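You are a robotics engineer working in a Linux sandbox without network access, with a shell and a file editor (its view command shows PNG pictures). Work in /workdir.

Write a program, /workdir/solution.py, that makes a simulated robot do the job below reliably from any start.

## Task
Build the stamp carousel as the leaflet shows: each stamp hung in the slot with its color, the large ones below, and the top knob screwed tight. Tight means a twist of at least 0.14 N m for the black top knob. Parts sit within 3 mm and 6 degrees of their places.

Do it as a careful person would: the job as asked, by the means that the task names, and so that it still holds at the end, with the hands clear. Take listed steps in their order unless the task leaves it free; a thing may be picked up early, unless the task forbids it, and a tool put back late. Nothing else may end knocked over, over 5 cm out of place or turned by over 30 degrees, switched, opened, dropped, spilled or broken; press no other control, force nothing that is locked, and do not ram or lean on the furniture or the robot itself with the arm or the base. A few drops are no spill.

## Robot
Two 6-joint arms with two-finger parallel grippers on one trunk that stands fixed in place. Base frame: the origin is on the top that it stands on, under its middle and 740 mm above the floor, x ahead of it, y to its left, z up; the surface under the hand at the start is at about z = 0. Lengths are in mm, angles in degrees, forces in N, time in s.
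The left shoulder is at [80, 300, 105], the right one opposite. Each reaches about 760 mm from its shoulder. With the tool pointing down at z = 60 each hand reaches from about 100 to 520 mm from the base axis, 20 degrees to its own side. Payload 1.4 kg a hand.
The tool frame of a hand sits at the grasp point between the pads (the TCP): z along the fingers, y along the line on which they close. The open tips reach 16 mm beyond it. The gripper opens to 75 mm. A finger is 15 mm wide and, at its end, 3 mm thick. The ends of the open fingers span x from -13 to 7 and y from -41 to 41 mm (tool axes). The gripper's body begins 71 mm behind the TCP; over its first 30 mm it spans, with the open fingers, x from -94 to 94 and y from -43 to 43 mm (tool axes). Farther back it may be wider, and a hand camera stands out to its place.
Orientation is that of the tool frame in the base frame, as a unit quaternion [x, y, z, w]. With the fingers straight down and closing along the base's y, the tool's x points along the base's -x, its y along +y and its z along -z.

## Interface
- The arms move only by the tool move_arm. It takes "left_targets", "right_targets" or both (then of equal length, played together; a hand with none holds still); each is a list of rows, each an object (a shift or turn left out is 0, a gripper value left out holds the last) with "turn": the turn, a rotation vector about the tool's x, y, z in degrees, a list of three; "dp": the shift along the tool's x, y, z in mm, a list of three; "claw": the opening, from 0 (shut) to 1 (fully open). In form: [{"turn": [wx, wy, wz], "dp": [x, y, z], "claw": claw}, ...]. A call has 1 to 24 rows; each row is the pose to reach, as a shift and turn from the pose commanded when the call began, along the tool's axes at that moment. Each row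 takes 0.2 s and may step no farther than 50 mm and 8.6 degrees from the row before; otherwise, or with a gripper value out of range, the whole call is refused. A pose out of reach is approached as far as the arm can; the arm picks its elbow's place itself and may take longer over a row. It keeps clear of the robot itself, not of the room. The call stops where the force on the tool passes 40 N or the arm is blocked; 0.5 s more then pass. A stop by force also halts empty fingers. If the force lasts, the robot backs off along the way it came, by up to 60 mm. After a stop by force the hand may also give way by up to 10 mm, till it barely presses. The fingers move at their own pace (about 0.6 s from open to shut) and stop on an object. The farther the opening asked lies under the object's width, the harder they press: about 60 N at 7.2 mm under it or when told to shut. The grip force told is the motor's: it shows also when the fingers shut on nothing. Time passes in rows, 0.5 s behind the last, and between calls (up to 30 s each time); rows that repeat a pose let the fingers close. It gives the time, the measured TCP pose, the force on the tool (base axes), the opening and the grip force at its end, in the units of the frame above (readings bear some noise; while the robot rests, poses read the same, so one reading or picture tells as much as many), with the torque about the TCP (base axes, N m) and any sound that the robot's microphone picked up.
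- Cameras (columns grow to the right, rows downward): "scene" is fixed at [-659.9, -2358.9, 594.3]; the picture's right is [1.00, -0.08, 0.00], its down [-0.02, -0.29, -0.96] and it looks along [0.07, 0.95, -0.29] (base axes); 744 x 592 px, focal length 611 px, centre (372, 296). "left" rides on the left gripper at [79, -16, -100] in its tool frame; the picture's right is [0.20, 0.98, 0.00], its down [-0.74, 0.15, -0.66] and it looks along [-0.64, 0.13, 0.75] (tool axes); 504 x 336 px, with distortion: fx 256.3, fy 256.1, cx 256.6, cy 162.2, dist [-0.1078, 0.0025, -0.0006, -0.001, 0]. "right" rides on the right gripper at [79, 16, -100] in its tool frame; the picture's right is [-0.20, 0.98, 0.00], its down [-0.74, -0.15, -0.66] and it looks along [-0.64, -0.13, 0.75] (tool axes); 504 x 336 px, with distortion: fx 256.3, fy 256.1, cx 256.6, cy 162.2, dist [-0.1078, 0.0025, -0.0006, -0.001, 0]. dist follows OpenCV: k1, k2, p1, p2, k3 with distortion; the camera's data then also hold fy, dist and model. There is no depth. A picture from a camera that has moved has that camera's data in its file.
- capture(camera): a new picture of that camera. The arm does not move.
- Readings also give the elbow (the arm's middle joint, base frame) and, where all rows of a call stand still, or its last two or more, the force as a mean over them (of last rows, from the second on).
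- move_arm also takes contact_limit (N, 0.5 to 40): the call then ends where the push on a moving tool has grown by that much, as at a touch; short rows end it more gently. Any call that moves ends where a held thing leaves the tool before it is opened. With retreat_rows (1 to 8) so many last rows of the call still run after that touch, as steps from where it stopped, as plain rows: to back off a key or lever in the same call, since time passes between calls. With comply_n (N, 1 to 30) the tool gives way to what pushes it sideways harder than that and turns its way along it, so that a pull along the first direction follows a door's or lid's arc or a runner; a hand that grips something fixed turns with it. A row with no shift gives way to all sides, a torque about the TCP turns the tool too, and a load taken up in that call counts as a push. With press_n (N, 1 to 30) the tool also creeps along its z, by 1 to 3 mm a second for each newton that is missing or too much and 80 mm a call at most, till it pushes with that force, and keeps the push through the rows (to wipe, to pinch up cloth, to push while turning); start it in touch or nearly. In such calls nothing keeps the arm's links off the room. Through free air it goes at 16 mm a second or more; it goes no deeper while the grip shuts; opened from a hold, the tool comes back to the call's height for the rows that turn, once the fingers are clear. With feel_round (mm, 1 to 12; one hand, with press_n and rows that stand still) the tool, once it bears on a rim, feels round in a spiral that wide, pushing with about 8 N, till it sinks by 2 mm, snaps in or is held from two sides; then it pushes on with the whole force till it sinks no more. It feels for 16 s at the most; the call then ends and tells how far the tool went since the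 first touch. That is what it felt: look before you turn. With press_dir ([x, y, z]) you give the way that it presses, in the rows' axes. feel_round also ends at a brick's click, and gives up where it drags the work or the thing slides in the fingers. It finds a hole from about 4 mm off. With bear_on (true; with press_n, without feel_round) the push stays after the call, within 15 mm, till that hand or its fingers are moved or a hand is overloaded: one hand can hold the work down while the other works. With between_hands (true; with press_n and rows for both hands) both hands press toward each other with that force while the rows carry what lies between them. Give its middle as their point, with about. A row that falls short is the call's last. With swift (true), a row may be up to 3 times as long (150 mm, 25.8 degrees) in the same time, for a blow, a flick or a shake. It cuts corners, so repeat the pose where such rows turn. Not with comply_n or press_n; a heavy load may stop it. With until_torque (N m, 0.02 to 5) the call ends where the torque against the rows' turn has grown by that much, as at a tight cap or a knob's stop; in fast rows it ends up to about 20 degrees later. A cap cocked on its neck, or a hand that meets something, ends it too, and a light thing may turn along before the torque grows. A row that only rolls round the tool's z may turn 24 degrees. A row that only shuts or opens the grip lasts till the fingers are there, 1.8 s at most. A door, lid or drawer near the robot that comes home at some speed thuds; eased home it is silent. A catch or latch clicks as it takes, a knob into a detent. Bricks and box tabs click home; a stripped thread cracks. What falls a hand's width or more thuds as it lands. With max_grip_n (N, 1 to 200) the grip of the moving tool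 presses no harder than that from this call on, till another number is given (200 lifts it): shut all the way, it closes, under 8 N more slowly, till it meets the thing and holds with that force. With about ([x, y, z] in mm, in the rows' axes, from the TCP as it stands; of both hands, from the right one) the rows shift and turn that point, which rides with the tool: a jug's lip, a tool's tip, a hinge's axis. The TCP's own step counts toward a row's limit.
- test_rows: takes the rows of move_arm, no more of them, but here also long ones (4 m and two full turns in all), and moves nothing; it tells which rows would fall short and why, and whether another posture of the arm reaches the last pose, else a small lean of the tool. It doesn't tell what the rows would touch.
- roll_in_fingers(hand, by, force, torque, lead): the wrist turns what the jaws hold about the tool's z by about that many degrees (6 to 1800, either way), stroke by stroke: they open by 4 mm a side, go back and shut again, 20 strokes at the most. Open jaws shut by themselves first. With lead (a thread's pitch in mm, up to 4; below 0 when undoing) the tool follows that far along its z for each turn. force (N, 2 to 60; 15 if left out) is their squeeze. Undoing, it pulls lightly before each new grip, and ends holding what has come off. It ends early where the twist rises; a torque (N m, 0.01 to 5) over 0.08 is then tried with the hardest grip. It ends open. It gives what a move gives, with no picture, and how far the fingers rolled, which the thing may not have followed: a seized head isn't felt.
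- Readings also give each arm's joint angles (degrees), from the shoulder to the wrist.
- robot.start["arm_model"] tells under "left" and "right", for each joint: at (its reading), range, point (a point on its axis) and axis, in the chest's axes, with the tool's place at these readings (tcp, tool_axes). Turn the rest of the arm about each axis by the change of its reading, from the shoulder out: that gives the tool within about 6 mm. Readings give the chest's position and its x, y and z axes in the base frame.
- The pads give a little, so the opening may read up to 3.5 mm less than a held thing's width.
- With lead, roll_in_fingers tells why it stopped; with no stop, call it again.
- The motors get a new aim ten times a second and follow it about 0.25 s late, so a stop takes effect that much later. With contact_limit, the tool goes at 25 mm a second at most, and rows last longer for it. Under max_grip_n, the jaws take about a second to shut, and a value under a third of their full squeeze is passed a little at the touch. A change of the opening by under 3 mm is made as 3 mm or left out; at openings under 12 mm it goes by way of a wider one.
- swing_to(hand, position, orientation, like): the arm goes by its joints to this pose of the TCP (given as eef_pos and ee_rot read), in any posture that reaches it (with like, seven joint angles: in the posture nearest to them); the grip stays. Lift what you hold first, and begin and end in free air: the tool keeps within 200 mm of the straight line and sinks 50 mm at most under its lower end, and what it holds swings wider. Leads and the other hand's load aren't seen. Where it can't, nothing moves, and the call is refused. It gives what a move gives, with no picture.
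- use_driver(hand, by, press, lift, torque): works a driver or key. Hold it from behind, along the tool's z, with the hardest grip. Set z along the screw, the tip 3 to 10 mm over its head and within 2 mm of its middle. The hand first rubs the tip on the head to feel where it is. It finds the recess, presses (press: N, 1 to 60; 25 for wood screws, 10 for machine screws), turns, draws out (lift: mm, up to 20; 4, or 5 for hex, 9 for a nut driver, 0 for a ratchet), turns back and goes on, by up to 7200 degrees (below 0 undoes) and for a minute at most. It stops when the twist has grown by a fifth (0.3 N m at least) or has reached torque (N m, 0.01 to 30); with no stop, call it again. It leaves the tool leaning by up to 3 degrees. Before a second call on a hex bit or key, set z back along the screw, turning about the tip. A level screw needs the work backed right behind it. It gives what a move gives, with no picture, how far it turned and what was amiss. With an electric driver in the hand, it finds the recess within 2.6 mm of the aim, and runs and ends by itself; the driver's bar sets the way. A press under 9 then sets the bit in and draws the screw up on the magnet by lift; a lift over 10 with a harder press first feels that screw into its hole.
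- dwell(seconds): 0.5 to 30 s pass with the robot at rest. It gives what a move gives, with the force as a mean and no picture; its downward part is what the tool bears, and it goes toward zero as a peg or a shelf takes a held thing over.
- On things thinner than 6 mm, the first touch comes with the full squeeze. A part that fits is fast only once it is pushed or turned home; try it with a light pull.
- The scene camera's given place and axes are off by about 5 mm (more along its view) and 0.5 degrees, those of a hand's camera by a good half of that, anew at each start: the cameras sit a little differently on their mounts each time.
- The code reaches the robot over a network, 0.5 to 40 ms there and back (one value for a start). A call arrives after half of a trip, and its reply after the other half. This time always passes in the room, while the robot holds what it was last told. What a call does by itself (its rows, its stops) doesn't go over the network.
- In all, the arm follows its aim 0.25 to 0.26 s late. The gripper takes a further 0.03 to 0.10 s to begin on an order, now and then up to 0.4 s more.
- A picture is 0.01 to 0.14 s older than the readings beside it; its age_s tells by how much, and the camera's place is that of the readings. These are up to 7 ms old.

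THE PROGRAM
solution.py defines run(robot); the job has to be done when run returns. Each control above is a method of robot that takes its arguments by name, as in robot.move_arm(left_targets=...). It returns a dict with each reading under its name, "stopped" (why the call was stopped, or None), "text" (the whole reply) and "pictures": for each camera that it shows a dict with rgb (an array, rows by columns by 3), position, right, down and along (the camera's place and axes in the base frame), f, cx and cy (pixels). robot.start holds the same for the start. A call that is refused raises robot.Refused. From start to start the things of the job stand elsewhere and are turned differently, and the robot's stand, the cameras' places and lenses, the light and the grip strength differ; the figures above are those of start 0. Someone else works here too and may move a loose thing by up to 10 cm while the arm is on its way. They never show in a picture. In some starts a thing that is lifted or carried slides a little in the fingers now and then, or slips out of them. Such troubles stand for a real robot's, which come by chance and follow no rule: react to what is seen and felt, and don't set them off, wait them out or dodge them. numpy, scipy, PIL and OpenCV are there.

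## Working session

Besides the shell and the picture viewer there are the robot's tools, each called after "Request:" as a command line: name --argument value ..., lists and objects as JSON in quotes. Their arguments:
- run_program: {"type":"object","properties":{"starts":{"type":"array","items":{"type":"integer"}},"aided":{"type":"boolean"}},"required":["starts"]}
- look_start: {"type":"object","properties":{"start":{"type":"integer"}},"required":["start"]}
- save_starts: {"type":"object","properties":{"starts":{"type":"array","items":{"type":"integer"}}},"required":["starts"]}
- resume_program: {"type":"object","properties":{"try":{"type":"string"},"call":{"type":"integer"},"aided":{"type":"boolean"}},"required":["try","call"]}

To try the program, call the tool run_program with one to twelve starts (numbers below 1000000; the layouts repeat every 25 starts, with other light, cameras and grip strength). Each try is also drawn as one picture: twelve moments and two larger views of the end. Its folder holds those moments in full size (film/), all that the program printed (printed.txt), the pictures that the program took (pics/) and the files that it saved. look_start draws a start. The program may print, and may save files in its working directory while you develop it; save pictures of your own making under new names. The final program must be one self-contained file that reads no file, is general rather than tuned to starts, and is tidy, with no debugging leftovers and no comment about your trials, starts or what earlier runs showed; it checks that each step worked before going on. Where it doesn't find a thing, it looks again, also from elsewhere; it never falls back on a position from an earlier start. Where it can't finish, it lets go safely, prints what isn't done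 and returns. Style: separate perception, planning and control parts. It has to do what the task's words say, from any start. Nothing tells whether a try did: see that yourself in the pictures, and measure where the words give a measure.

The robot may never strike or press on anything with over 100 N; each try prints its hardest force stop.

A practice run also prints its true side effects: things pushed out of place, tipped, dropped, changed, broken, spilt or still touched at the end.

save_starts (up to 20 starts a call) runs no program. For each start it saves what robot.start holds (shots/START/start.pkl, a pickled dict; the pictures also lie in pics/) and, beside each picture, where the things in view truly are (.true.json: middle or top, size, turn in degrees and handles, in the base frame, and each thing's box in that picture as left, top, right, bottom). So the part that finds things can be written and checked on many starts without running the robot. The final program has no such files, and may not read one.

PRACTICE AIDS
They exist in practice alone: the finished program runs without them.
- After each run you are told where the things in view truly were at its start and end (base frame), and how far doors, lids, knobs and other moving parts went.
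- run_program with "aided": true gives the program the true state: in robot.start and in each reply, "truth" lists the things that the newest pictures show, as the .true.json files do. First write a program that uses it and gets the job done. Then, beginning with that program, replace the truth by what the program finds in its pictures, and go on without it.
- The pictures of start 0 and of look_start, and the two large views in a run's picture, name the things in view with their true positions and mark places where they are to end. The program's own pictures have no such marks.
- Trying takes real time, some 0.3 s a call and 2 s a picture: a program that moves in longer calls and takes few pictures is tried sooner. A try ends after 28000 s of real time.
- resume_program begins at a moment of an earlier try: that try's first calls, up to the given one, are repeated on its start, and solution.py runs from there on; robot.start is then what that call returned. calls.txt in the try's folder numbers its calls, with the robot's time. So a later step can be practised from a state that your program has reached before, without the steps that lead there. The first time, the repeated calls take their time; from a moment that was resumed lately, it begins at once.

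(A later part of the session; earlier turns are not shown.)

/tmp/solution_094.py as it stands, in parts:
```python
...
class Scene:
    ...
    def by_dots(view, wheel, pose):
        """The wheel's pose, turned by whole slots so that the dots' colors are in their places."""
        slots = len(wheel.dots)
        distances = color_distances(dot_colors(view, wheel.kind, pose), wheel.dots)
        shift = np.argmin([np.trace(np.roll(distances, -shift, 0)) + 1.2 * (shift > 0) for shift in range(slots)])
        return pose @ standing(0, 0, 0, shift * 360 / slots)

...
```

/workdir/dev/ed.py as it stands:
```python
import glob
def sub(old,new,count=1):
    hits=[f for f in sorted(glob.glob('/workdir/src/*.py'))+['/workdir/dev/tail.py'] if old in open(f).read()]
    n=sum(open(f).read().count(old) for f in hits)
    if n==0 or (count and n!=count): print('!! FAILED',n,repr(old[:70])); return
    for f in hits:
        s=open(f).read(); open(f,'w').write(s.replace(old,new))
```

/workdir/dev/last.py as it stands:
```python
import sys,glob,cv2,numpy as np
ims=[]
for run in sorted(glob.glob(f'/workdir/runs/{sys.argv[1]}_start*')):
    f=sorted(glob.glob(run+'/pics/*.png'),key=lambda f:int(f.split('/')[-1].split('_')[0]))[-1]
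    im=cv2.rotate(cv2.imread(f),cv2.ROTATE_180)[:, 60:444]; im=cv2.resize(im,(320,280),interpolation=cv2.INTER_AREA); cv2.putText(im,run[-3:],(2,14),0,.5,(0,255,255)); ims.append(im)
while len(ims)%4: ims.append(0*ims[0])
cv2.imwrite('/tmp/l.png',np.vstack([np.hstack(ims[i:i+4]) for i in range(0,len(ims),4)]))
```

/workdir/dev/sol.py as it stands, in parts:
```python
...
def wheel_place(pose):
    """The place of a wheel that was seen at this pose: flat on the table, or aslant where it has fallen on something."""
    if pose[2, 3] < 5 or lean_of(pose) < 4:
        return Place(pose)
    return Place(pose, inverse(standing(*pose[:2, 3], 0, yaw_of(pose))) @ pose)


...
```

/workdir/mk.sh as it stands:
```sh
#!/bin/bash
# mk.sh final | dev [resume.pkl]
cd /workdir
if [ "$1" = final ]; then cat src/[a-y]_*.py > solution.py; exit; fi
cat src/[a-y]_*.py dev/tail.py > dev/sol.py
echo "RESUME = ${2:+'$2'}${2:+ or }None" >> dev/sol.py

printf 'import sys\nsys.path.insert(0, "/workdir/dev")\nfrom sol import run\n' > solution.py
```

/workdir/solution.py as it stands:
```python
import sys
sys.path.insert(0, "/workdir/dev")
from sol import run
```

```bash
cd /workdir && mv dev/EXP dev/EXP.wheel && rm -f dev/UNTIL && cd dev && python3 - <<'E'
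from ed import sub
sub("""            found = [(fit.support, wheel_place(self.by_dots(view, part, view.pose @ fit.pose))) for view, fit in fits if fit]
""", """            found = [(fit.support, wheel_place(self.by_dots(view, part, view.pose @ fit.pose)))
                     for view, fit in fits if fit]
""")
E
cd .. && ./mk.sh final && python3 -m py_compile solution.py && diff /tmp/solution_094.py solution.py; cp solution.py /tmp/solution_098.py; rm -rf /tmp/src_098; cp -r src /tmp/src_098
```

```text
665a666,672
> def wheel_place(pose):
>     """The place of a wheel that was seen at this pose: flat on the table, or aslant where it has fallen on something."""
>     if pose[2, 3] < 5 or lean_of(pose) < 4:
>         return Place(pose)
>     return Place(pose, inverse(standing(*pose[:2, 3], 0, yaw_of(pose))) @ pose)
> 
> 
1160c1167,1168
<             found = [(fit.support, Place(self.by_dots(view, part, view.pose @ fit.pose))) for view, fit in fits if fit]
---
>             found = [(fit.support, wheel_place(self.by_dots(view, part, view.pose @ fit.pose)))
>                      for view, fit in fits if fit]
```

Request:
run_program --starts '[951,952,953,954,955,956,957,958,959,960,961,962]' --aided false

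```text
start 951: the program ran to its end; ended at 1970 s after 1034 calls; force stops 0; side effects: none; picture: runs/098_start951/film.png
truly, at the start (base frame, mm): long wooden sleeve middle [399.0, 21.0, 33.0], turned 35.0 degrees; large stamp wheel middle [395.0, 345.0, 15.0], turned -85.0 degrees; large blue stamp middle [361.0, 571.0, 32.0], turned -74.0 degrees; large yellow stamp middle [280.0, -64.0, 32.0], turned 68.0 degrees; large purple stamp middle [234.0, 300.0, 32.0], turned -46.0 degrees; large green stamp middle [200.0, 187.0, 32.0], turned 57.0 degrees; large pink stamp middle [375.0, 504.0, 32.0], turned 77.0 degrees; large teal stamp middle [216.0, -74.0, 32.0], turned 139.0 degrees; large orange stamp middle [131.0, 175.0, 32.0], turned -74.0 degrees; short wooden sleeve middle [491.0, 216.0, 23.0], turned 70.0 degrees; small stamp wheel middle [402.0, -100.0, 15.0], turned -17.0 degrees; small black stamp middle [68.0, 127.0, 29.0], turned -157.0 degrees; small orange stamp middle [106.0, -112.0, 29.0], turned -84.0 degrees; small green stamp middle [241.0, 98.0, 29.0], turned 117.0 degrees; small red stamp middle [244.0, -3.0, 29.0], turned -15.0 degrees; small blue stamp middle [288.0, 36.0, 29.0], turned -68.0 degrees
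truly, at the end (base frame, mm): large stamp wheel middle [334.0, 145.0, 98.0], turned -149.0 degrees; large red stamp middle [274.0, 110.0, 75.0], turned -59.0 degrees; large blue stamp middle [317.0, 77.0, 75.0], turned -15.0 degrees; large yellow stamp middle [369.0, 85.0, 75.0], turned 31.0 degrees; large purple stamp middle [402.0, 128.0, 75.0], turned 76.0 degrees; large teal stamp middle [298.0, 204.0, 75.0], turned -149.0 degrees; large orange stamp middle [267.0, 163.0, 75.0], turned -104.0 degrees; small stamp wheel middle [333.0, 144.0, 173.0], turned 84.0 degrees; small black stamp middle [340.0, 195.0, 153.0], turned 174.0 degrees; small orange stamp middle [291.0, 175.0, 153.0], turned -125.0 degrees; small green stamp middle [286.0, 123.0, 153.0], turned -66.0 degrees; small red stamp middle [327.0, 93.0, 153.0], turned -4.0 degrees; small blue stamp middle [374.0, 113.0, 153.0], turned 54.0 degrees; small yellow stamp middle [380.0, 165.0, 153.0], turned 112.0 degrees; brass collar middle [334.0, 144.0, 192.0], turned 151.0 degrees; black top knob middle [334.0, 144.0, 212.0], turned -148.0 degrees
The carousel is built and its knob is tight.

start 952: the program ran to its end; ended at 1919 s after 950 calls; force stops 0; side effects: none; picture: runs/098_start952/film.png
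truly, at the start (base frame, mm): long wooden sleeve middle [476.0, -91.0, 33.0], turned -72.0 degrees; large stamp wheel middle [418.0, 87.0, 15.0], turned -61.0 degrees; large red stamp middle [202.0, 120.0, 32.0], turned -40.0 degrees; large blue stamp middle [287.0, 244.0, 32.0], turned -133.0 degrees; large yellow stamp middle [193.0, 195.0, 32.0], turned 139.0 degrees; large purple stamp middle [360.0, 257.0, 32.0], turned 30.0 degrees; large teal stamp middle [175.0, -56.0, 32.0], turned -137.0 degrees; large orange stamp middle [248.0, -6.0, 32.0], turned -179.0 degrees; short wooden sleeve middle [306.0, -420.0, 23.0], turned 98.0 degrees; small stamp wheel middle [450.0, -395.0, 15.0], turned -70.0 degrees; small black stamp middle [303.0, -279.0, 29.0], turned 1.0 degrees; small orange stamp middle [217.0, -438.0, 29.0], turned -146.0 degrees; small green stamp middle [379.0, -275.0, 29.0], turned -148.0 degrees; small red stamp middle [432.0, -105.0, 29.0], turned 9.0 degrees; small blue stamp middle [258.0, -523.0, 29.0], turned 25.0 degrees; small yellow stamp middle [428.0, -243.0, 29.0], turned -115.0 degrees
truly, at the end (base frame, mm): long wooden sleeve middle [330.0, -158.0, 51.0], turned -66.0 degrees; large stamp wheel middle [329.0, -157.0, 98.0], turned 66.0 degrees; large red stamp middle [357.0, -94.0, 75.0], turned 156.0 degrees; large blue stamp middle [304.0, -93.0, 75.0], turned -159.0 degrees; large yellow stamp middle [266.0, -130.0, 75.0], turned -112.0 degrees; large purple stamp middle [265.0, -184.0, 75.0], turned -69.0 degrees; large green stamp middle [301.0, -221.0, 75.0], turned -24.0 degrees; large pink stamp middle [354.0, -222.0, 75.0], turned 21.0 degrees; large teal stamp middle [394.0, -185.0, 75.0], turned 65.0 degrees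; large orange stamp middle [394.0, -133.0, 75.0], turned 112.0 degrees; short wooden sleeve middle [330.0, -158.0, 136.0], turned 107.0 degrees; small stamp wheel middle [330.0, -157.0, 173.0], turned -150.0 degrees; small black stamp middle [286.0, -183.0, 153.0], turned -61.0 degrees; small orange stamp middle [329.0, -208.0, 153.0], turned 1.0 degrees; small green stamp middle [375.0, -184.0, 153.0], turned 60.0 degrees; small red stamp middle [375.0, -131.0, 153.0], turned 119.0 degrees
Trying again: the large orange stamp faces another way.
The carousel is built and its knob is tight.

start 953: the program ran to its end; ended at 2479 s after 1175 calls; force stops 0; side effects: none; picture: runs/098_start953/film.png
truly, at the start (base frame, mm): long wooden sleeve middle [462.0, 149.0, 33.0], turned 68.0 degrees; large stamp wheel middle [424.0, 380.0, 15.0], turned -82.0 degrees; large red stamp middle [135.0, 217.0, 32.0], turned 7.0 degrees; large blue stamp middle [204.0, 440.0, 32.0], turned 66.0 degrees; large green stamp middle [164.0, 152.0, 32.0], turned 4.0 degrees; large pink stamp middle [274.0, 565.0, 32.0], turned 101.0 degrees; large teal stamp middle [214.0, 81.0, 32.0], turned -81.0 degrees; large orange stamp middle [183.0, 330.0, 32.0], turned 102.0 degrees; small stamp wheel middle [415.0, -24.0, 15.0], turned 82.0 degrees; small black stamp middle [245.0, -122.0, 29.0], turned 37.0 degrees; small orange stamp middle [315.0, -164.0, 29.0], turned 161.0 degrees; small green stamp middle [110.0, -44.0, 29.0], turned -28.0 degrees; small red stamp middle [150.0, 23.0, 29.0], turned -152.0 degrees; small blue stamp middle [416.0, -177.0, 29.0], turned 11.0 degrees; small yellow stamp middle [453.0, 237.0, 29.0], turned -151.0 degrees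; binder front cover middle [465.0, -296.0, 16.0], turned 0.0 degrees
truly, at the end (base frame, mm): large stamp wheel middle [335.0, 143.0, 98.0], turned 176.0 degrees; large red stamp middle [265.0, 147.0, 75.0], turned -94.0 degrees; large blue stamp middle [280.0, 98.0, 75.0], turned -49.0 degrees; large yellow stamp middle [330.0, 73.0, 75.0], turned -7.0 degrees; large purple stamp middle [380.0, 89.0, 75.0], turned 40.0 degrees; large green stamp middle [405.0, 137.0, 75.0], turned 85.0 degrees; large pink stamp middle [388.0, 188.0, 75.0], turned 127.0 degrees; large orange stamp middle [289.0, 195.0, 75.0], turned -139.0 degrees; small stamp wheel middle [334.0, 144.0, 173.0], turned 173.0 degrees; small black stamp middle [282.0, 149.0, 153.0], turned -97.0 degrees; small orange stamp middle [385.0, 136.0, 153.0], turned 83.0 degrees; small green stamp middle [353.0, 96.0, 153.0], turned 22.0 degrees; small red stamp middle [303.0, 102.0, 153.0], turned -36.0 degrees; small blue stamp middle [366.0, 185.0, 153.0], turned 142.0 degrees; small yellow stamp middle [315.0, 191.0, 153.0], turned -156.0 degrees; brass collar middle [334.0, 144.0, 192.0], turned -80.0 degrees
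Trying again: the large orange stamp is not where it was.
Trying again: stopped in row 5 (left hand): the held thing left the tool; the commanded pose is now the measured one.
Trying again: row 5 (row 5: the arm would meet the robot's body; short by 3.0 mm and 1.0 degrees).
Trying again: the hand would come too near the robot's body.
Trying again: stopped in row 5 (right hand): the held thing left the tool; the commanded pose is now the measured one.
Trying again: the small red stamp is not where it was.
Trying again: stopped in row 6 (left hand): the held thing left the tool; the commanded pose is now the measured one.
Trying again: the small yellow stamp is not where it was.
The carousel is built and its knob is tight.

start 954: the program ran to its end; ended at 2150 s after 1033 calls; force stops 0; side effects: none; picture: runs/098_start954/film.png
truly, at the start (base frame, mm): long wooden sleeve middle [462.0, -169.0, 33.0], turned 41.0 degrees; large stamp wheel middle [421.0, 36.0, 15.0], turned 179.0 degrees; large red stamp middle [288.0, -16.0, 32.0], turned -158.0 degrees; large blue stamp middle [205.0, 187.0, 32.0], turned 130.0 degrees; large yellow stamp middle [472.0, 219.0, 32.0], turned 43.0 degrees; large purple stamp middle [203.0, -147.0, 32.0], turned -19.0 degrees; large pink stamp middle [370.0, 310.0, 32.0], turned 166.0 degrees; large teal stamp middle [196.0, 100.0, 32.0], turned 152.0 degrees; large orange stamp middle [160.0, 270.0, 32.0], turned 92.0 degrees; short wooden sleeve middle [244.0, -234.0, 23.0], turned -19.0 degrees; small stamp wheel middle [402.0, -424.0, 15.0], turned 90.0 degrees; small black stamp middle [208.0, -412.0, 29.0], turned 29.0 degrees; small orange stamp middle [195.0, -229.0, 29.0], turned 113.0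 degrees; small green stamp middle [170.0, -367.0, 29.0], turned 18.0 degrees; small blue stamp middle [227.0, -331.0, 29.0], turned 176.0 degrees; small yellow stamp middle [400.0, -309.0, 29.0], turned -18.0 degrees
truly, at the end (base frame, mm): long wooden sleeve middle [331.0, -161.0, 51.0], turned 27.0 degrees; large stamp wheel middle [331.0, -161.0, 98.0], turned 78.0 degrees; large red stamp middle [346.0, -93.0, 75.0], turned 168.0 degrees; large blue stamp middle [293.0, -103.0, 75.0], turned -147.0 degrees; large yellow stamp middle [262.0, -146.0, 75.0], turned -102.0 degrees; large purple stamp middle [273.0, -198.0, 75.0], turned -57.0 degrees; large green stamp middle [317.0, -228.0, 75.0], turned -12.0 degrees; large pink stamp middle [369.0, -218.0, 75.0], turned 34.0 degrees; large teal stamp middle [399.0, -174.0, 75.0], turned 79.0 degrees; large orange stamp middle [389.0, -124.0, 75.0], turned 124.0 degrees; short wooden sleeve middle [331.0, -161.0, 136.0], turned -116.0 degrees; small stamp wheel middle [331.0, -161.0, 173.0], turned -9.0 degrees; small black stamp middle [382.0, -169.0, 153.0], turned 80.0 degrees; small orange stamp middle [363.0, -121.0, 153.0], turned 140.0 degrees; small green stamp middle [313.0, -113.0, 153.0], turned -159.0 degrees; small red stamp middle [280.0, -152.0, 153.0], turned -100.0 degrees
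Trying again: stopped in row 13 (right hand): the held thing left the tool; the commanded pose is now the measured one.
The carousel is built and its knob is tight.

start 955: the program ran to its end; ended at 1864 s after 931 calls; force stops 0; side effects: none; picture: runs/098_start955/film.png
truly, at the start (base frame, mm): long wooden sleeve middle [170.0, -74.0, 33.0], turned -162.0 degrees; large stamp wheel middle [433.0, 225.0, 15.0], turned -92.0 degrees; large red stamp middle [183.0, 35.0, 32.0], turned -171.0 degrees; large blue stamp middle [11.0, 94.0, 32.0], turned -118.0 degrees; large yellow stamp middle [353.0, 85.0, 32.0], turned -11.0 degrees; large purple stamp middle [257.0, 192.0, 32.0], turned -160.0 degrees; large green stamp middle [249.0, 273.0, 32.0], turned -137.0 degrees; large pink stamp middle [142.0, 271.0, 32.0], turned 175.0 degrees; large orange stamp middle [255.0, 103.0, 32.0], turned 157.0 degrees; short wooden sleeve middle [238.0, -109.0, 23.0], turned -112.0 degrees; small stamp wheel middle [419.0, -278.0, 15.0], turned -95.0 degrees; small black stamp middle [332.0, -133.0, 29.0], turned -37.0 degrees; small green stamp middle [139.0, -149.0, 29.0], turned -114.0 degrees; small red stamp middle [85.0, -140.0, 29.0], turned 107.0 degrees; small blue stamp middle [453.0, 31.0, 29.0], turned -171.0 degrees; small yellow stamp middle [98.0, -38.0, 29.0], turned -73.0 degrees
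truly, at the end (base frame, mm): large stamp wheel middle [336.0, -8.0, 98.0], turned -107.0 degrees; large red stamp middle [316.0, -76.0, 75.0], turned -17.0 degrees; large blue stamp middle [368.0, -69.0, 75.0], turned 26.0 degrees; large yellow stamp middle [402.0, -29.0, 75.0], turned 73.0 degrees; large pink stamp middle [303.0, 53.0, 75.0], turned -154.0 degrees; large teal stamp middle [269.0, 12.0, 75.0], turned -107.0 degrees; large orange stamp middle [275.0, -41.0, 75.0], turned -62.0 degrees; short wooden sleeve middle [337.0, -8.0, 136.0], turned -171.0 degrees; small stamp wheel middle [337.0, -8.0, 173.0], turned -97.0 degrees; small black stamp middle [330.0, -59.0, 153.0], turned -7.0 degrees; small orange stamp middle [377.0, -39.0, 153.0], turned 53.0 degrees; small green stamp middle [384.0, 11.0, 153.0], turned 112.0 degrees; small red stamp middle [344.0, 42.0, 153.0], turned 174.0 degrees; small blue stamp middle [295.0, 22.0, 153.0], turned -130.0 degrees; small yellow stamp middle [289.0, -28.0, 153.0], turned -66.0 degrees; brass collar middle [336.0, -8.0, 192.0], turned 36.0 degrees
Trying again: the large orange stamp faces another way.
The carousel is built and its knob is tight.

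start 956: the program ran to its end; ended at 2278 s after 1214 calls; force stops 0; side effects: none; picture: runs/098_start956/film.png
truly, at the start (base frame, mm): long wooden sleeve middle [389.0, -147.0, 33.0], turned -24.0 degrees; large stamp wheel middle [454.0, 260.0, 15.0], turned -80.0 degrees; large red stamp middle [286.0, 144.0, 32.0], turned 24.0 degrees; large blue stamp middle [277.0, 347.0, 32.0], turned 88.0 degrees; large purple stamp middle [188.0, 199.0, 32.0], turned 134.0 degrees; large green stamp middle [417.0, 412.0, 32.0], turned 13.0 degrees; large pink stamp middle [180.0, 258.0, 32.0], turned 84.0 degrees; large orange stamp middle [215.0, 81.0, 32.0], turned -63.0 degrees; short wooden sleeve middle [460.0, 92.0, 23.0], turned 71.0 degrees; small stamp wheel middle [454.0, -294.0, 15.0], turned -5.0 degrees; small black stamp middle [226.0, -165.0, 29.0], turned 141.0 degrees; small orange stamp middle [486.0, -47.0, 29.0], turned -144.0 degrees; small green stamp middle [140.0, -298.0, 29.0], turned -172.0 degrees; small red stamp middle [279.0, -108.0, 29.0], turned 112.0 degrees; small blue stamp middle [159.0, -49.0, 29.0], turned -54.0 degrees; small yellow stamp middle [340.0, -104.0, 29.0], turned -54.0 degrees
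truly, at the end (base frame, mm): long wooden sleeve middle [334.0, -9.0, 51.0], turned -28.0 degrees; large stamp wheel middle [334.0, -9.0, 98.0], turned 163.0 degrees; large red stamp middle [267.0, 11.0, 75.0], turned -107.0 degrees; large blue stamp middle [272.0, -41.0, 75.0], turned -61.0 degrees; large yellow stamp middle [313.0, -75.0, 75.0], turned -17.0 degrees; large purple stamp middle [367.0, -70.0, 75.0], turned 28.0 degrees; large green stamp middle [400.0, -28.0, 75.0], turned 73.0 degrees; large pink stamp middle [395.0, 24.0, 75.0], turned 119.0 degrees; large teal stamp middle [355.0, 57.0, 75.0], turned 164.0 degrees; large orange stamp middle [302.0, 52.0, 75.0], turned -152.0 degrees; short wooden sleeve middle [335.0, -9.0, 136.0], turned 63.0 degrees; small stamp wheel middle [335.0, -9.0, 173.0], turned 98.0 degrees; small black stamp middle [329.0, 42.0, 153.0], turned -175.0 degrees; small orange stamp middle [288.0, 11.0, 153.0], turned -113.0 degrees; small green stamp middle [294.0, -40.0, 153.0], turned -53.0 degrees; small red stamp middle [342.0, -60.0, 153.0], turned 7.0 degrees
Trying again: the small yellow stamp faces another way.
Trying again: the wheel is not to be seen.
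Trying again: the hand would come too near the robot's body.
Trying again: row 1 (row 1: the arm would meet the robot's body; short by 4.0 mm and 0.0 degrees).
Trying again: the hand would come too near the robot's body.
Trying again: the small green stamp faces another way.
Trying again: the small green stamp faces another way.
Trying again: the small green stamp faces another way.
Trying again: the knob is not where it was.
The carousel is built and its knob is tight.

start 957: the program ran to its end; ended at 1715 s after 856 calls; force stops 0; side effects: none; picture: runs/098_start957/film.png
truly, at the start (base frame, mm): long wooden sleeve middle [513.0, 421.0, 33.0], turned 117.0 degrees; large stamp wheel middle [407.0, 865.0, 15.0], turned 88.0 degrees; large red stamp middle [365.0, 667.0, 32.0], turned -15.0 degrees; large blue stamp middle [156.0, 401.0, 32.0], turned 75.0 degrees; large yellow stamp middle [218.0, 611.0, 32.0], turned -89.0 degrees; large purple stamp middle [67.0, 616.0, 32.0], turned 124.0 degrees; large green stamp middle [72.0, 744.0, 32.0], turned -13.0 degrees; large pink stamp middle [285.0, 593.0, 32.0], turned -148.0 degrees; large teal stamp middle [365.0, 540.0, 32.0], turned -120.0 degrees; large orange stamp middle [215.0, 475.0, 32.0], turned 100.0 degrees; short wooden sleeve middle [431.0, 680.0, 23.0], turned -49.0 degrees; small stamp wheel middle [328.0, 275.0, 15.0], turned -89.0 degrees; small black stamp middle [153.0, 179.0, 29.0], turned -65.0 degrees; small orange stamp middle [359.0, 140.0, 29.0], turned -162.0 degrees; small green stamp middle [190.0, 319.0, 29.0], turned -11.0 degrees; small red stamp middle [510.0, 377.0, 29.0], turned 81.0 degrees
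truly, at the end (base frame, mm): long wooden sleeve middle [333.0, 441.0, 51.0], turned 105.0 degrees; large stamp wheel middle [333.0, 441.0, 98.0], turned -63.0 degrees; large red stamp middle [365.0, 380.0, 75.0], turned 27.0 degrees; large blue stamp middle [401.0, 420.0, 75.0], turned 71.0 degrees; large pink stamp middle [268.0, 463.0, 75.0], turned -108.0 degrees; large teal stamp middle [271.0, 411.0, 75.0], turned -64.0 degrees; large orange stamp middle [311.0, 376.0, 75.0], turned -17.0 degrees; short wooden sleeve middle [333.0, 441.0, 136.0], turned -2.0 degrees; small stamp wheel middle [333.0, 440.0, 173.0], turned 94.0 degrees; small black stamp middle [330.0, 491.0, 153.0], turned -178.0 degrees; small orange stamp middle [287.0, 463.0, 153.0], turned -116.0 degrees; small green stamp middle [290.0, 412.0, 153.0], turned -57.0 degrees; small red stamp middle [336.0, 389.0, 153.0], turned 2.0 degrees; small blue stamp middle [378.0, 417.0, 153.0], turned 64.0 degrees; small yellow stamp middle [376.0, 469.0, 153.0], turned 125.0 degrees; brass collar middle [333.0, 441.0, 192.0], turned 111.0 degrees
The carousel is built and its knob is tight.

start 958: the program ran to its end; ended at 1863 s after 930 calls; force stops 0; side effects: none; picture: runs/098_start958/film.png
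truly, at the start (base frame, mm): long wooden sleeve middle [210.0, 156.0, 33.0], turned -41.0 degrees; large stamp wheel middle [400.0, 468.0, 15.0], turned -177.0 degrees; large red stamp middle [243.0, 463.0, 32.0], turned 2.0 degrees; large blue stamp middle [273.0, 337.0, 32.0], turned -170.0 degrees; large yellow stamp middle [470.0, 602.0, 32.0], turned -23.0 degrees; large purple stamp middle [145.0, 485.0, 32.0], turned -161.0 degrees; large green stamp middle [54.0, 443.0, 32.0], turned -92.0 degrees; large pink stamp middle [325.0, 692.0, 32.0], turned 55.0 degrees; large orange stamp middle [267.0, 661.0, 32.0], turned 78.0 degrees; short wooden sleeve middle [468.0, 70.0, 23.0], turned 87.0 degrees; small stamp wheel middle [516.0, -58.0, 15.0], turned 90.0 degrees; small black stamp middle [119.0, -51.0, 29.0], turned 16.0 degrees; small orange stamp middle [229.0, 222.0, 29.0], turned 163.0 degrees; small green stamp middle [319.0, 41.0, 29.0], turned -93.0 degrees; small red stamp middle [340.0, -83.0, 29.0], turned 122.0 degrees; small blue stamp middle [262.0, 40.0, 29.0], turned 97.0 degrees
truly, at the end (base frame, mm): large stamp wheel middle [333.0, 243.0, 98.0], turned -94.0 degrees; large red stamp middle [329.0, 174.0, 75.0], turned -4.0 degrees; large blue stamp middle [379.0, 192.0, 75.0], turned 42.0 degrees; large yellow stamp middle [402.0, 239.0, 75.0], turned 86.0 degrees; large pink stamp middle [288.0, 297.0, 75.0], turned -140.0 degrees; large teal stamp middle [263.0, 248.0, 75.0], turned -95.0 degrees; large orange stamp middle [280.0, 199.0, 75.0], turned -50.0 degrees; small stamp wheel middle [332.0, 244.0, 173.0], turned -156.0 degrees; small black stamp middle [286.0, 222.0, 153.0], turned -67.0 degrees; small orange stamp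 middle [328.0, 192.0, 153.0], turned -6.0 degrees; small green stamp middle [374.0, 214.0, 153.0], turned 50.0 degrees; small blue stamp middle [338.0, 294.0, 153.0], turned 174.0 degrees; small yellow stamp middle [291.0, 274.0, 153.0], turned -128.0 degrees; brass collar middle [332.0, 244.0, 192.0], turned 121.0 degrees; black top knob middle [333.0, 244.0, 212.0], turned -26.0 degrees; blue tab card middle [297.0, -368.0, 14.0], turned 0.0 degrees
The carousel is built and its knob is tight.

start 959: the program ran to its end; ended at 1804 s after 900 calls; force stops 0; side effects: none; picture: runs/098_start959/film.png
truly, at the start (base frame, mm): long wooden sleeve middle [463.0, 63.0, 33.0], turned -177.0 degrees; large stamp wheel middle [411.0, 439.0, 15.0], turned -10.0 degrees; large red stamp middle [449.0, 238.0, 32.0], turned 23.0 degrees; large blue stamp middle [203.0, 539.0, 32.0], turned 123.0 degrees; large yellow stamp middle [248.0, -16.0, 32.0], turned -12.0 degrees; large purple stamp middle [79.0, 426.0, 32.0], turned -159.0 degrees; large green stamp middle [180.0, 175.0, 32.0], turned 136.0 degrees; large pink stamp middle [140.0, 378.0, 32.0], turned 160.0 degrees; large teal stamp middle [310.0, 275.0, 32.0], turned 110.0 degrees; large orange stamp middle [174.0, 270.0, 32.0], turned 80.0 degrees; short wooden sleeve middle [378.0, 50.0, 23.0], turned 96.0 degrees; small stamp wheel middle [429.0, -57.0, 15.0], turned 89.0 degrees; small black stamp middle [371.0, -194.0, 29.0], turned 82.0 degrees; small orange stamp middle [205.0, -220.0, 29.0], turned 44.0 degrees; small green stamp middle [52.0, -83.0, 29.0], turned 123.0 degrees; small red stamp middle [183.0, -84.0, 29.0], turned 157.0 degrees
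truly, at the end (base frame, mm): long wooden sleeve middle [335.0, 144.0, 51.0], turned 123.0 degrees; large stamp wheel middle [335.0, 143.0, 98.0], turned -154.0 degrees; large red stamp middle [272.0, 113.0, 75.0], turned -65.0 degrees; large blue stamp middle [312.0, 77.0, 75.0], turned -17.0 degrees; large yellow stamp middle [365.0, 80.0, 75.0], turned 25.0 degrees; large purple stamp middle [400.0, 120.0, 75.0], turned 71.0 degrees; large teal stamp middle [305.0, 205.0, 75.0], turned -153.0 degrees; large orange stamp middle [268.0, 166.0, 75.0], turned -110.0 degrees; short wooden sleeve middle [335.0, 143.0, 136.0], turned 87.0 degrees; small stamp wheel middle [334.0, 143.0, 173.0], turned 26.0 degrees; small black stamp middle [380.0, 165.0, 153.0], turned 115.0 degrees; small orange stamp middle [339.0, 195.0, 153.0], turned 176.0 degrees; small green stamp middle [292.0, 174.0, 153.0], turned -124.0 degrees; small red stamp middle [289.0, 121.0, 153.0], turned -64.0 degrees; small blue stamp middle [331.0, 92.0, 153.0], turned -3.0 degrees; small yellow stamp middle [377.0, 115.0, 153.0], turned 56.0 degrees
The carousel is built and its knob is tight.

start 960: the program ran to its end; ended at 1906 s after 959 calls; force stops 0; side effects: none; picture: runs/098_start960/film.png
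truly, at the start (base frame, mm): long wooden sleeve middle [427.0, 232.0, 33.0], turned 104.0 degrees; large stamp wheel middle [435.0, 431.0, 15.0], turned -94.0 degrees; large red stamp middle [306.0, 565.0, 32.0], turned 132.0 degrees; large blue stamp middle [296.0, 285.0, 32.0], turned -37.0 degrees; large yellow stamp middle [370.0, 244.0, 32.0], turned 126.0 degrees; large green stamp middle [216.0, 392.0, 32.0], turned -71.0 degrees; large pink stamp middle [274.0, 483.0, 32.0], turned 143.0 degrees; large teal stamp middle [299.0, 369.0, 32.0], turned -70.0 degrees; large orange stamp middle [59.0, 452.0, 32.0], turned 104.0 degrees; short wooden sleeve middle [465.0, 178.0, 23.0], turned -73.0 degrees; small stamp wheel middle [398.0, -55.0, 15.0], turned 131.0 degrees; small orange stamp middle [175.0, 131.0, 29.0], turned -146.0 degrees; small green stamp middle [258.0, -202.0, 29.0], turned 176.0 degrees; small red stamp middle [225.0, 156.0, 29.0], turned -12.0 degrees; small blue stamp middle [227.0, 86.0, 29.0], turned -99.0 degrees; small yellow stamp middle [444.0, 277.0, 29.0], turned 133.0 degrees
truly, at the end (base frame, mm): long wooden sleeve middle [335.0, 141.0, 51.0], turned 55.0 degrees; large stamp wheel middle [334.0, 142.0, 98.0], turned -39.0 degrees; large red stamp middle [388.0, 99.0, 75.0], turned 52.0 degrees; large blue stamp middle [403.0, 149.0, 75.0], turned 97.0 degrees; large green stamp middle [280.0, 186.0, 75.0], turned -129.0 degrees; large pink stamp middle [266.0, 134.0, 75.0], turned -83.0 degrees; large teal stamp middle [290.0, 87.0, 75.0], turned -36.0 degrees; large orange stamp middle [341.0, 73.0, 75.0], turned 7.0 degrees; small stamp wheel middle [335.0, 142.0, 173.0], turned 5.0 degrees; small black stamp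 middle [387.0, 146.0, 153.0], turned 97.0 degrees; small orange stamp middle [357.0, 188.0, 153.0], turned 157.0 degrees; small green stamp middle [306.0, 184.0, 153.0], turned -146.0 degrees; small red stamp middle [284.0, 136.0, 153.0], turned -85.0 degrees; small blue stamp middle [313.0, 95.0, 153.0], turned -24.0 degrees; small yellow stamp middle [364.0, 100.0, 153.0], turned 37.0 degrees; brass collar middle [335.0, 141.0, 192.0], turned -142.0 degrees
Trying again: the hand would come too near the robot's body.
Trying again: the small red stamp faces another way.
The carousel is built and its knob is tight.

start 961: the program ran to its end; ended at 1763 s after 899 calls; force stops 0; side effects: none; picture: runs/098_start961/film.png
truly, at the start (base frame, mm): long wooden sleeve middle [504.0, -325.0, 33.0], turned 65.0 degrees; large stamp wheel middle [421.0, 55.0, 15.0], turned -50.0 degrees; large red stamp middle [203.0, 70.0, 32.0], turned 149.0 degrees; large yellow stamp middle [205.0, 153.0, 32.0], turned -178.0 degrees; large purple stamp middle [339.0, 261.0, 32.0], turned 158.0 degrees; large green stamp middle [410.0, 248.0, 32.0], turned -102.0 degrees; large pink stamp middle [65.0, -153.0, 32.0], turned 63.0 degrees; large teal stamp middle [229.0, 264.0, 32.0], turned 41.0 degrees; large orange stamp middle [169.0, -183.0, 32.0], turned -150.0 degrees; short wooden sleeve middle [360.0, -290.0, 23.0], turned -120.0 degrees; small stamp wheel middle [422.0, -456.0, 15.0], turned -175.0 degrees; small black stamp middle [158.0, -392.0, 29.0], turned 109.0 degrees; small orange stamp middle [264.0, -371.0, 29.0], turned -71.0 degrees; small green stamp middle [233.0, -187.0, 29.0], turned 92.0 degrees; small red stamp middle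 [132.0, -324.0, 29.0], turned -164.0 degrees; small yellow stamp middle [272.0, -279.0, 29.0], turned -169.0 degrees
truly, at the end (base frame, mm): long wooden sleeve middle [333.0, -159.0, 51.0], turned 98.0 degrees; large stamp wheel middle [332.0, -158.0, 98.0], turned -172.0 degrees; large red stamp middle [264.0, -168.0, 75.0], turned -82.0 degrees; large blue stamp middle [290.0, -213.0, 75.0], turned -37.0 degrees; large yellow stamp middle [343.0, -228.0, 75.0], turned 10.0 degrees; large purple stamp middle [389.0, -199.0, 75.0], turned 54.0 degrees; large green stamp middle [402.0, -148.0, 75.0], turned 98.0 degrees; large pink stamp middle [375.0, -103.0, 75.0], turned 143.0 degrees; large teal stamp middle [323.0, -90.0, 75.0], turned -172.0 degrees; large orange stamp middle [277.0, -117.0, 75.0], turned -127.0 degrees; short wooden sleeve middle [332.0, -159.0, 136.0], turned -96.0 degrees; small stamp wheel middle [333.0, -158.0, 173.0], turned 97.0 degrees; small black stamp middle [327.0, -108.0, 153.0], turned -174.0 degrees; small orange stamp middle [285.0, -139.0, 153.0], turned -114.0 degrees; small green stamp middle [292.0, -189.0, 153.0], turned -54.0 degrees; small red stamp middle [338.0, -209.0, 153.0], turned 8.0 degrees
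Trying again: the small red stamp is not where it was.
The carousel is built and its knob is tight.

start 962: the program ran to its end; ended at 2039 s after 1082 calls; force stops 0; side effects: none; picture: runs/098_start962/film.png
truly, at the start (base frame, mm): long wooden sleeve middle [500.0, 153.0, 33.0], turned 14.0 degrees; large stamp wheel middle [356.0, 382.0, 15.0], turned -5.0 degrees; large red stamp middle [235.0, 226.0, 32.0], turned -107.0 degrees; large blue stamp middle [120.0, 466.0, 32.0], turned -4.0 degrees; large yellow stamp middle [149.0, 32.0, 32.0], turned -24.0 degrees; large purple stamp middle [165.0, 317.0, 32.0], turned -8.0 degrees; large green stamp middle [212.0, 420.0, 32.0], turned -94.0 degrees; large pink stamp middle [269.0, 563.0, 32.0], turned 17.0 degrees; large teal stamp middle [141.0, 527.0, 32.0], turned 36.0 degrees; large orange stamp middle [454.0, 37.0, 32.0], turned -57.0 degrees; short wooden sleeve middle [299.0, 236.0, 23.0], turned -169.0 degrees; small stamp wheel middle [414.0, -107.0, 15.0], turned -130.0 degrees; small orange stamp middle [213.0, 151.0, 29.0], turned -104.0 degrees; small green stamp middle [215.0, 78.0, 29.0], turned 29.0 degrees; small red stamp middle [207.0, 7.0, 29.0], turned 117.0 degrees; small blue stamp middle [97.0, -149.0, 29.0], turned 74.0 degrees
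truly, at the end (base frame, mm): long wooden sleeve middle [334.0, 140.0, 51.0], turned 18.0 degrees; large stamp wheel middle [334.0, 140.0, 98.0], turned -98.0 degrees; large red stamp middle [325.0, 72.0, 75.0], turned -9.0 degrees; large blue stamp middle [376.0, 84.0, 75.0], turned 37.0 degrees; large green stamp middle [343.0, 209.0, 75.0], turned 172.0 degrees; large pink stamp middle [292.0, 195.0, 75.0], turned -143.0 degrees; large teal stamp middle [265.0, 150.0, 75.0], turned -97.0 degrees; large orange stamp middle [279.0, 97.0, 75.0], turned -53.0 degrees; small stamp wheel middle [335.0, 140.0, 173.0], turned -17.0 degrees; small black stamp middle [384.0, 125.0, 153.0], turned 73.0 degrees; small orange stamp middle [372.0, 175.0, 153.0], turned 132.0 degrees; small green stamp middle [324.0, 191.0, 153.0], turned -168.0 degrees; small red stamp middle [285.0, 155.0, 153.0], turned -108.0 degrees; small blue stamp middle [297.0, 106.0, 153.0], turned -46.0 degrees; small yellow stamp middle [346.0, 90.0, 153.0], turned 13.0 degrees; brass collar middle [335.0, 140.0, 192.0], turned 73.0 degrees
Trying again: the hand would come too near the robot's body.
The carousel is built and its knob is tight.
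```

```bash
cd /workdir/dev && python3 last.py 098 && python3 hung.py 098 951,334,144 952,330,-157 953,334,144 954,331,-161 955,336,-8 956,335,-9 957,333,441 958,333,243 959,335,143 960,335,142 961,332,-158 962,334,140
```

```text
951 18
952 19
953 19
954 16
955 15
956 18
957 17
958 16
959 15
960 12
961 15
962 16
```

View /tmp/l.png

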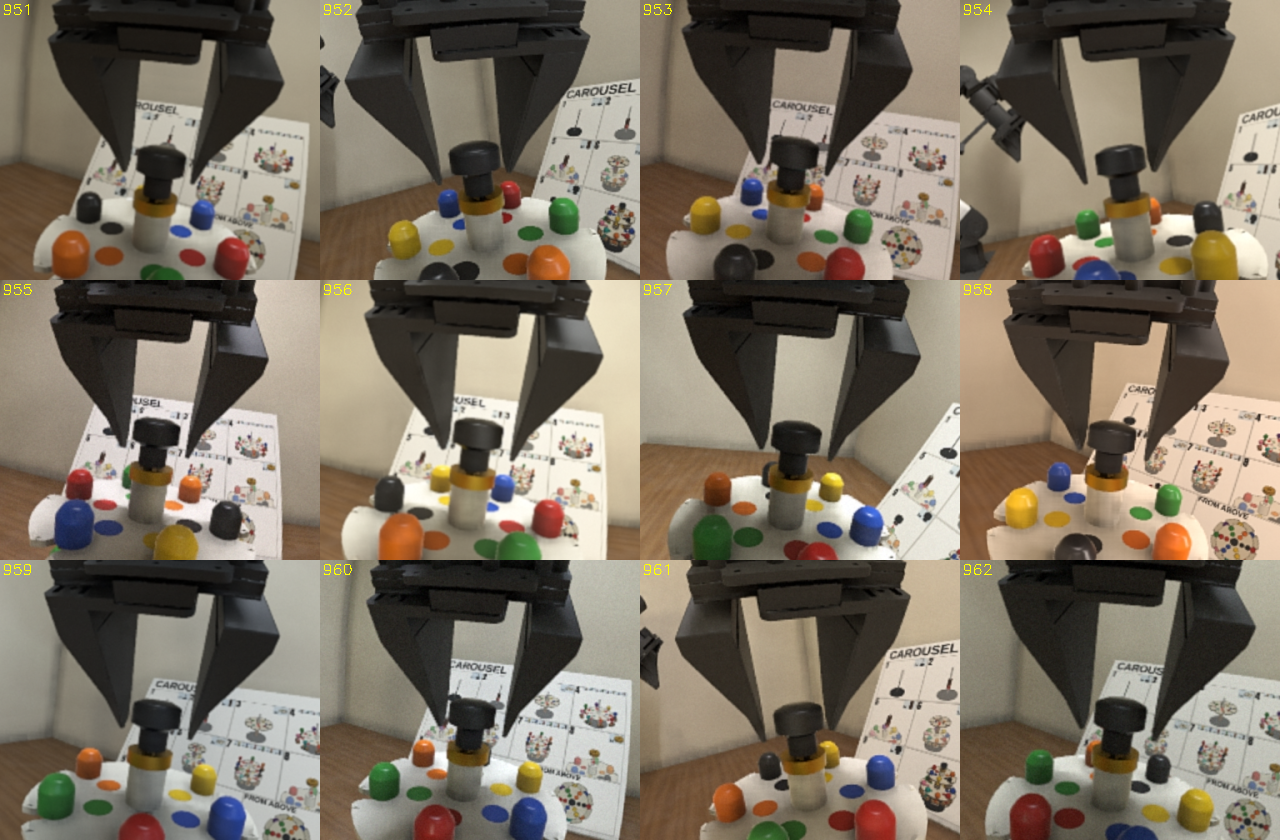

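View /tmp/m.png

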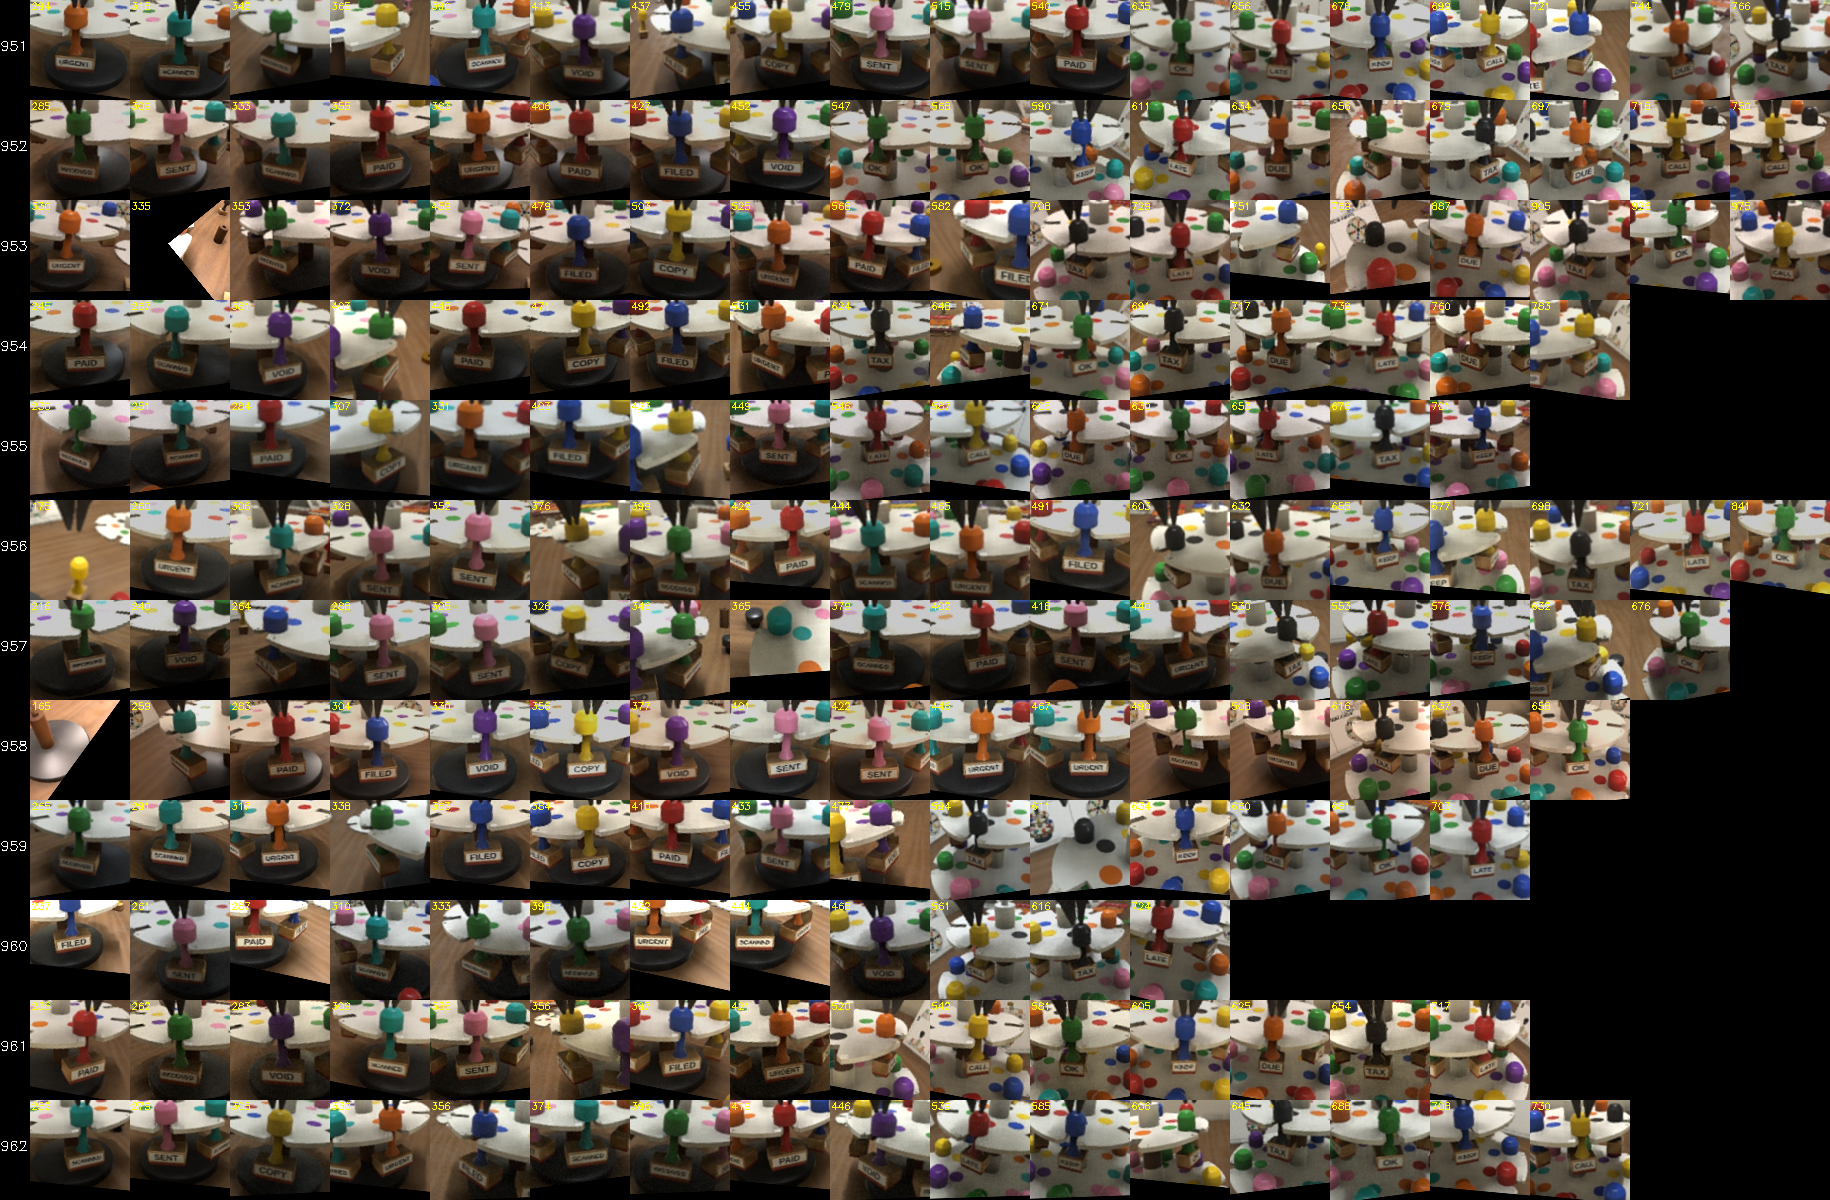

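```bash
cmp /workdir/solution.py /tmp/solution_098.py && echo same; python3 -m py_compile /workdir/solution.py && echo compiles; wc -l /workdir/solution.py; grep -nE "open\(|pickle|truth|imwrite|\.save\(" /workdir/solution.py | head
```

```text
same
compiles
2841 /workdir/solution.py
```

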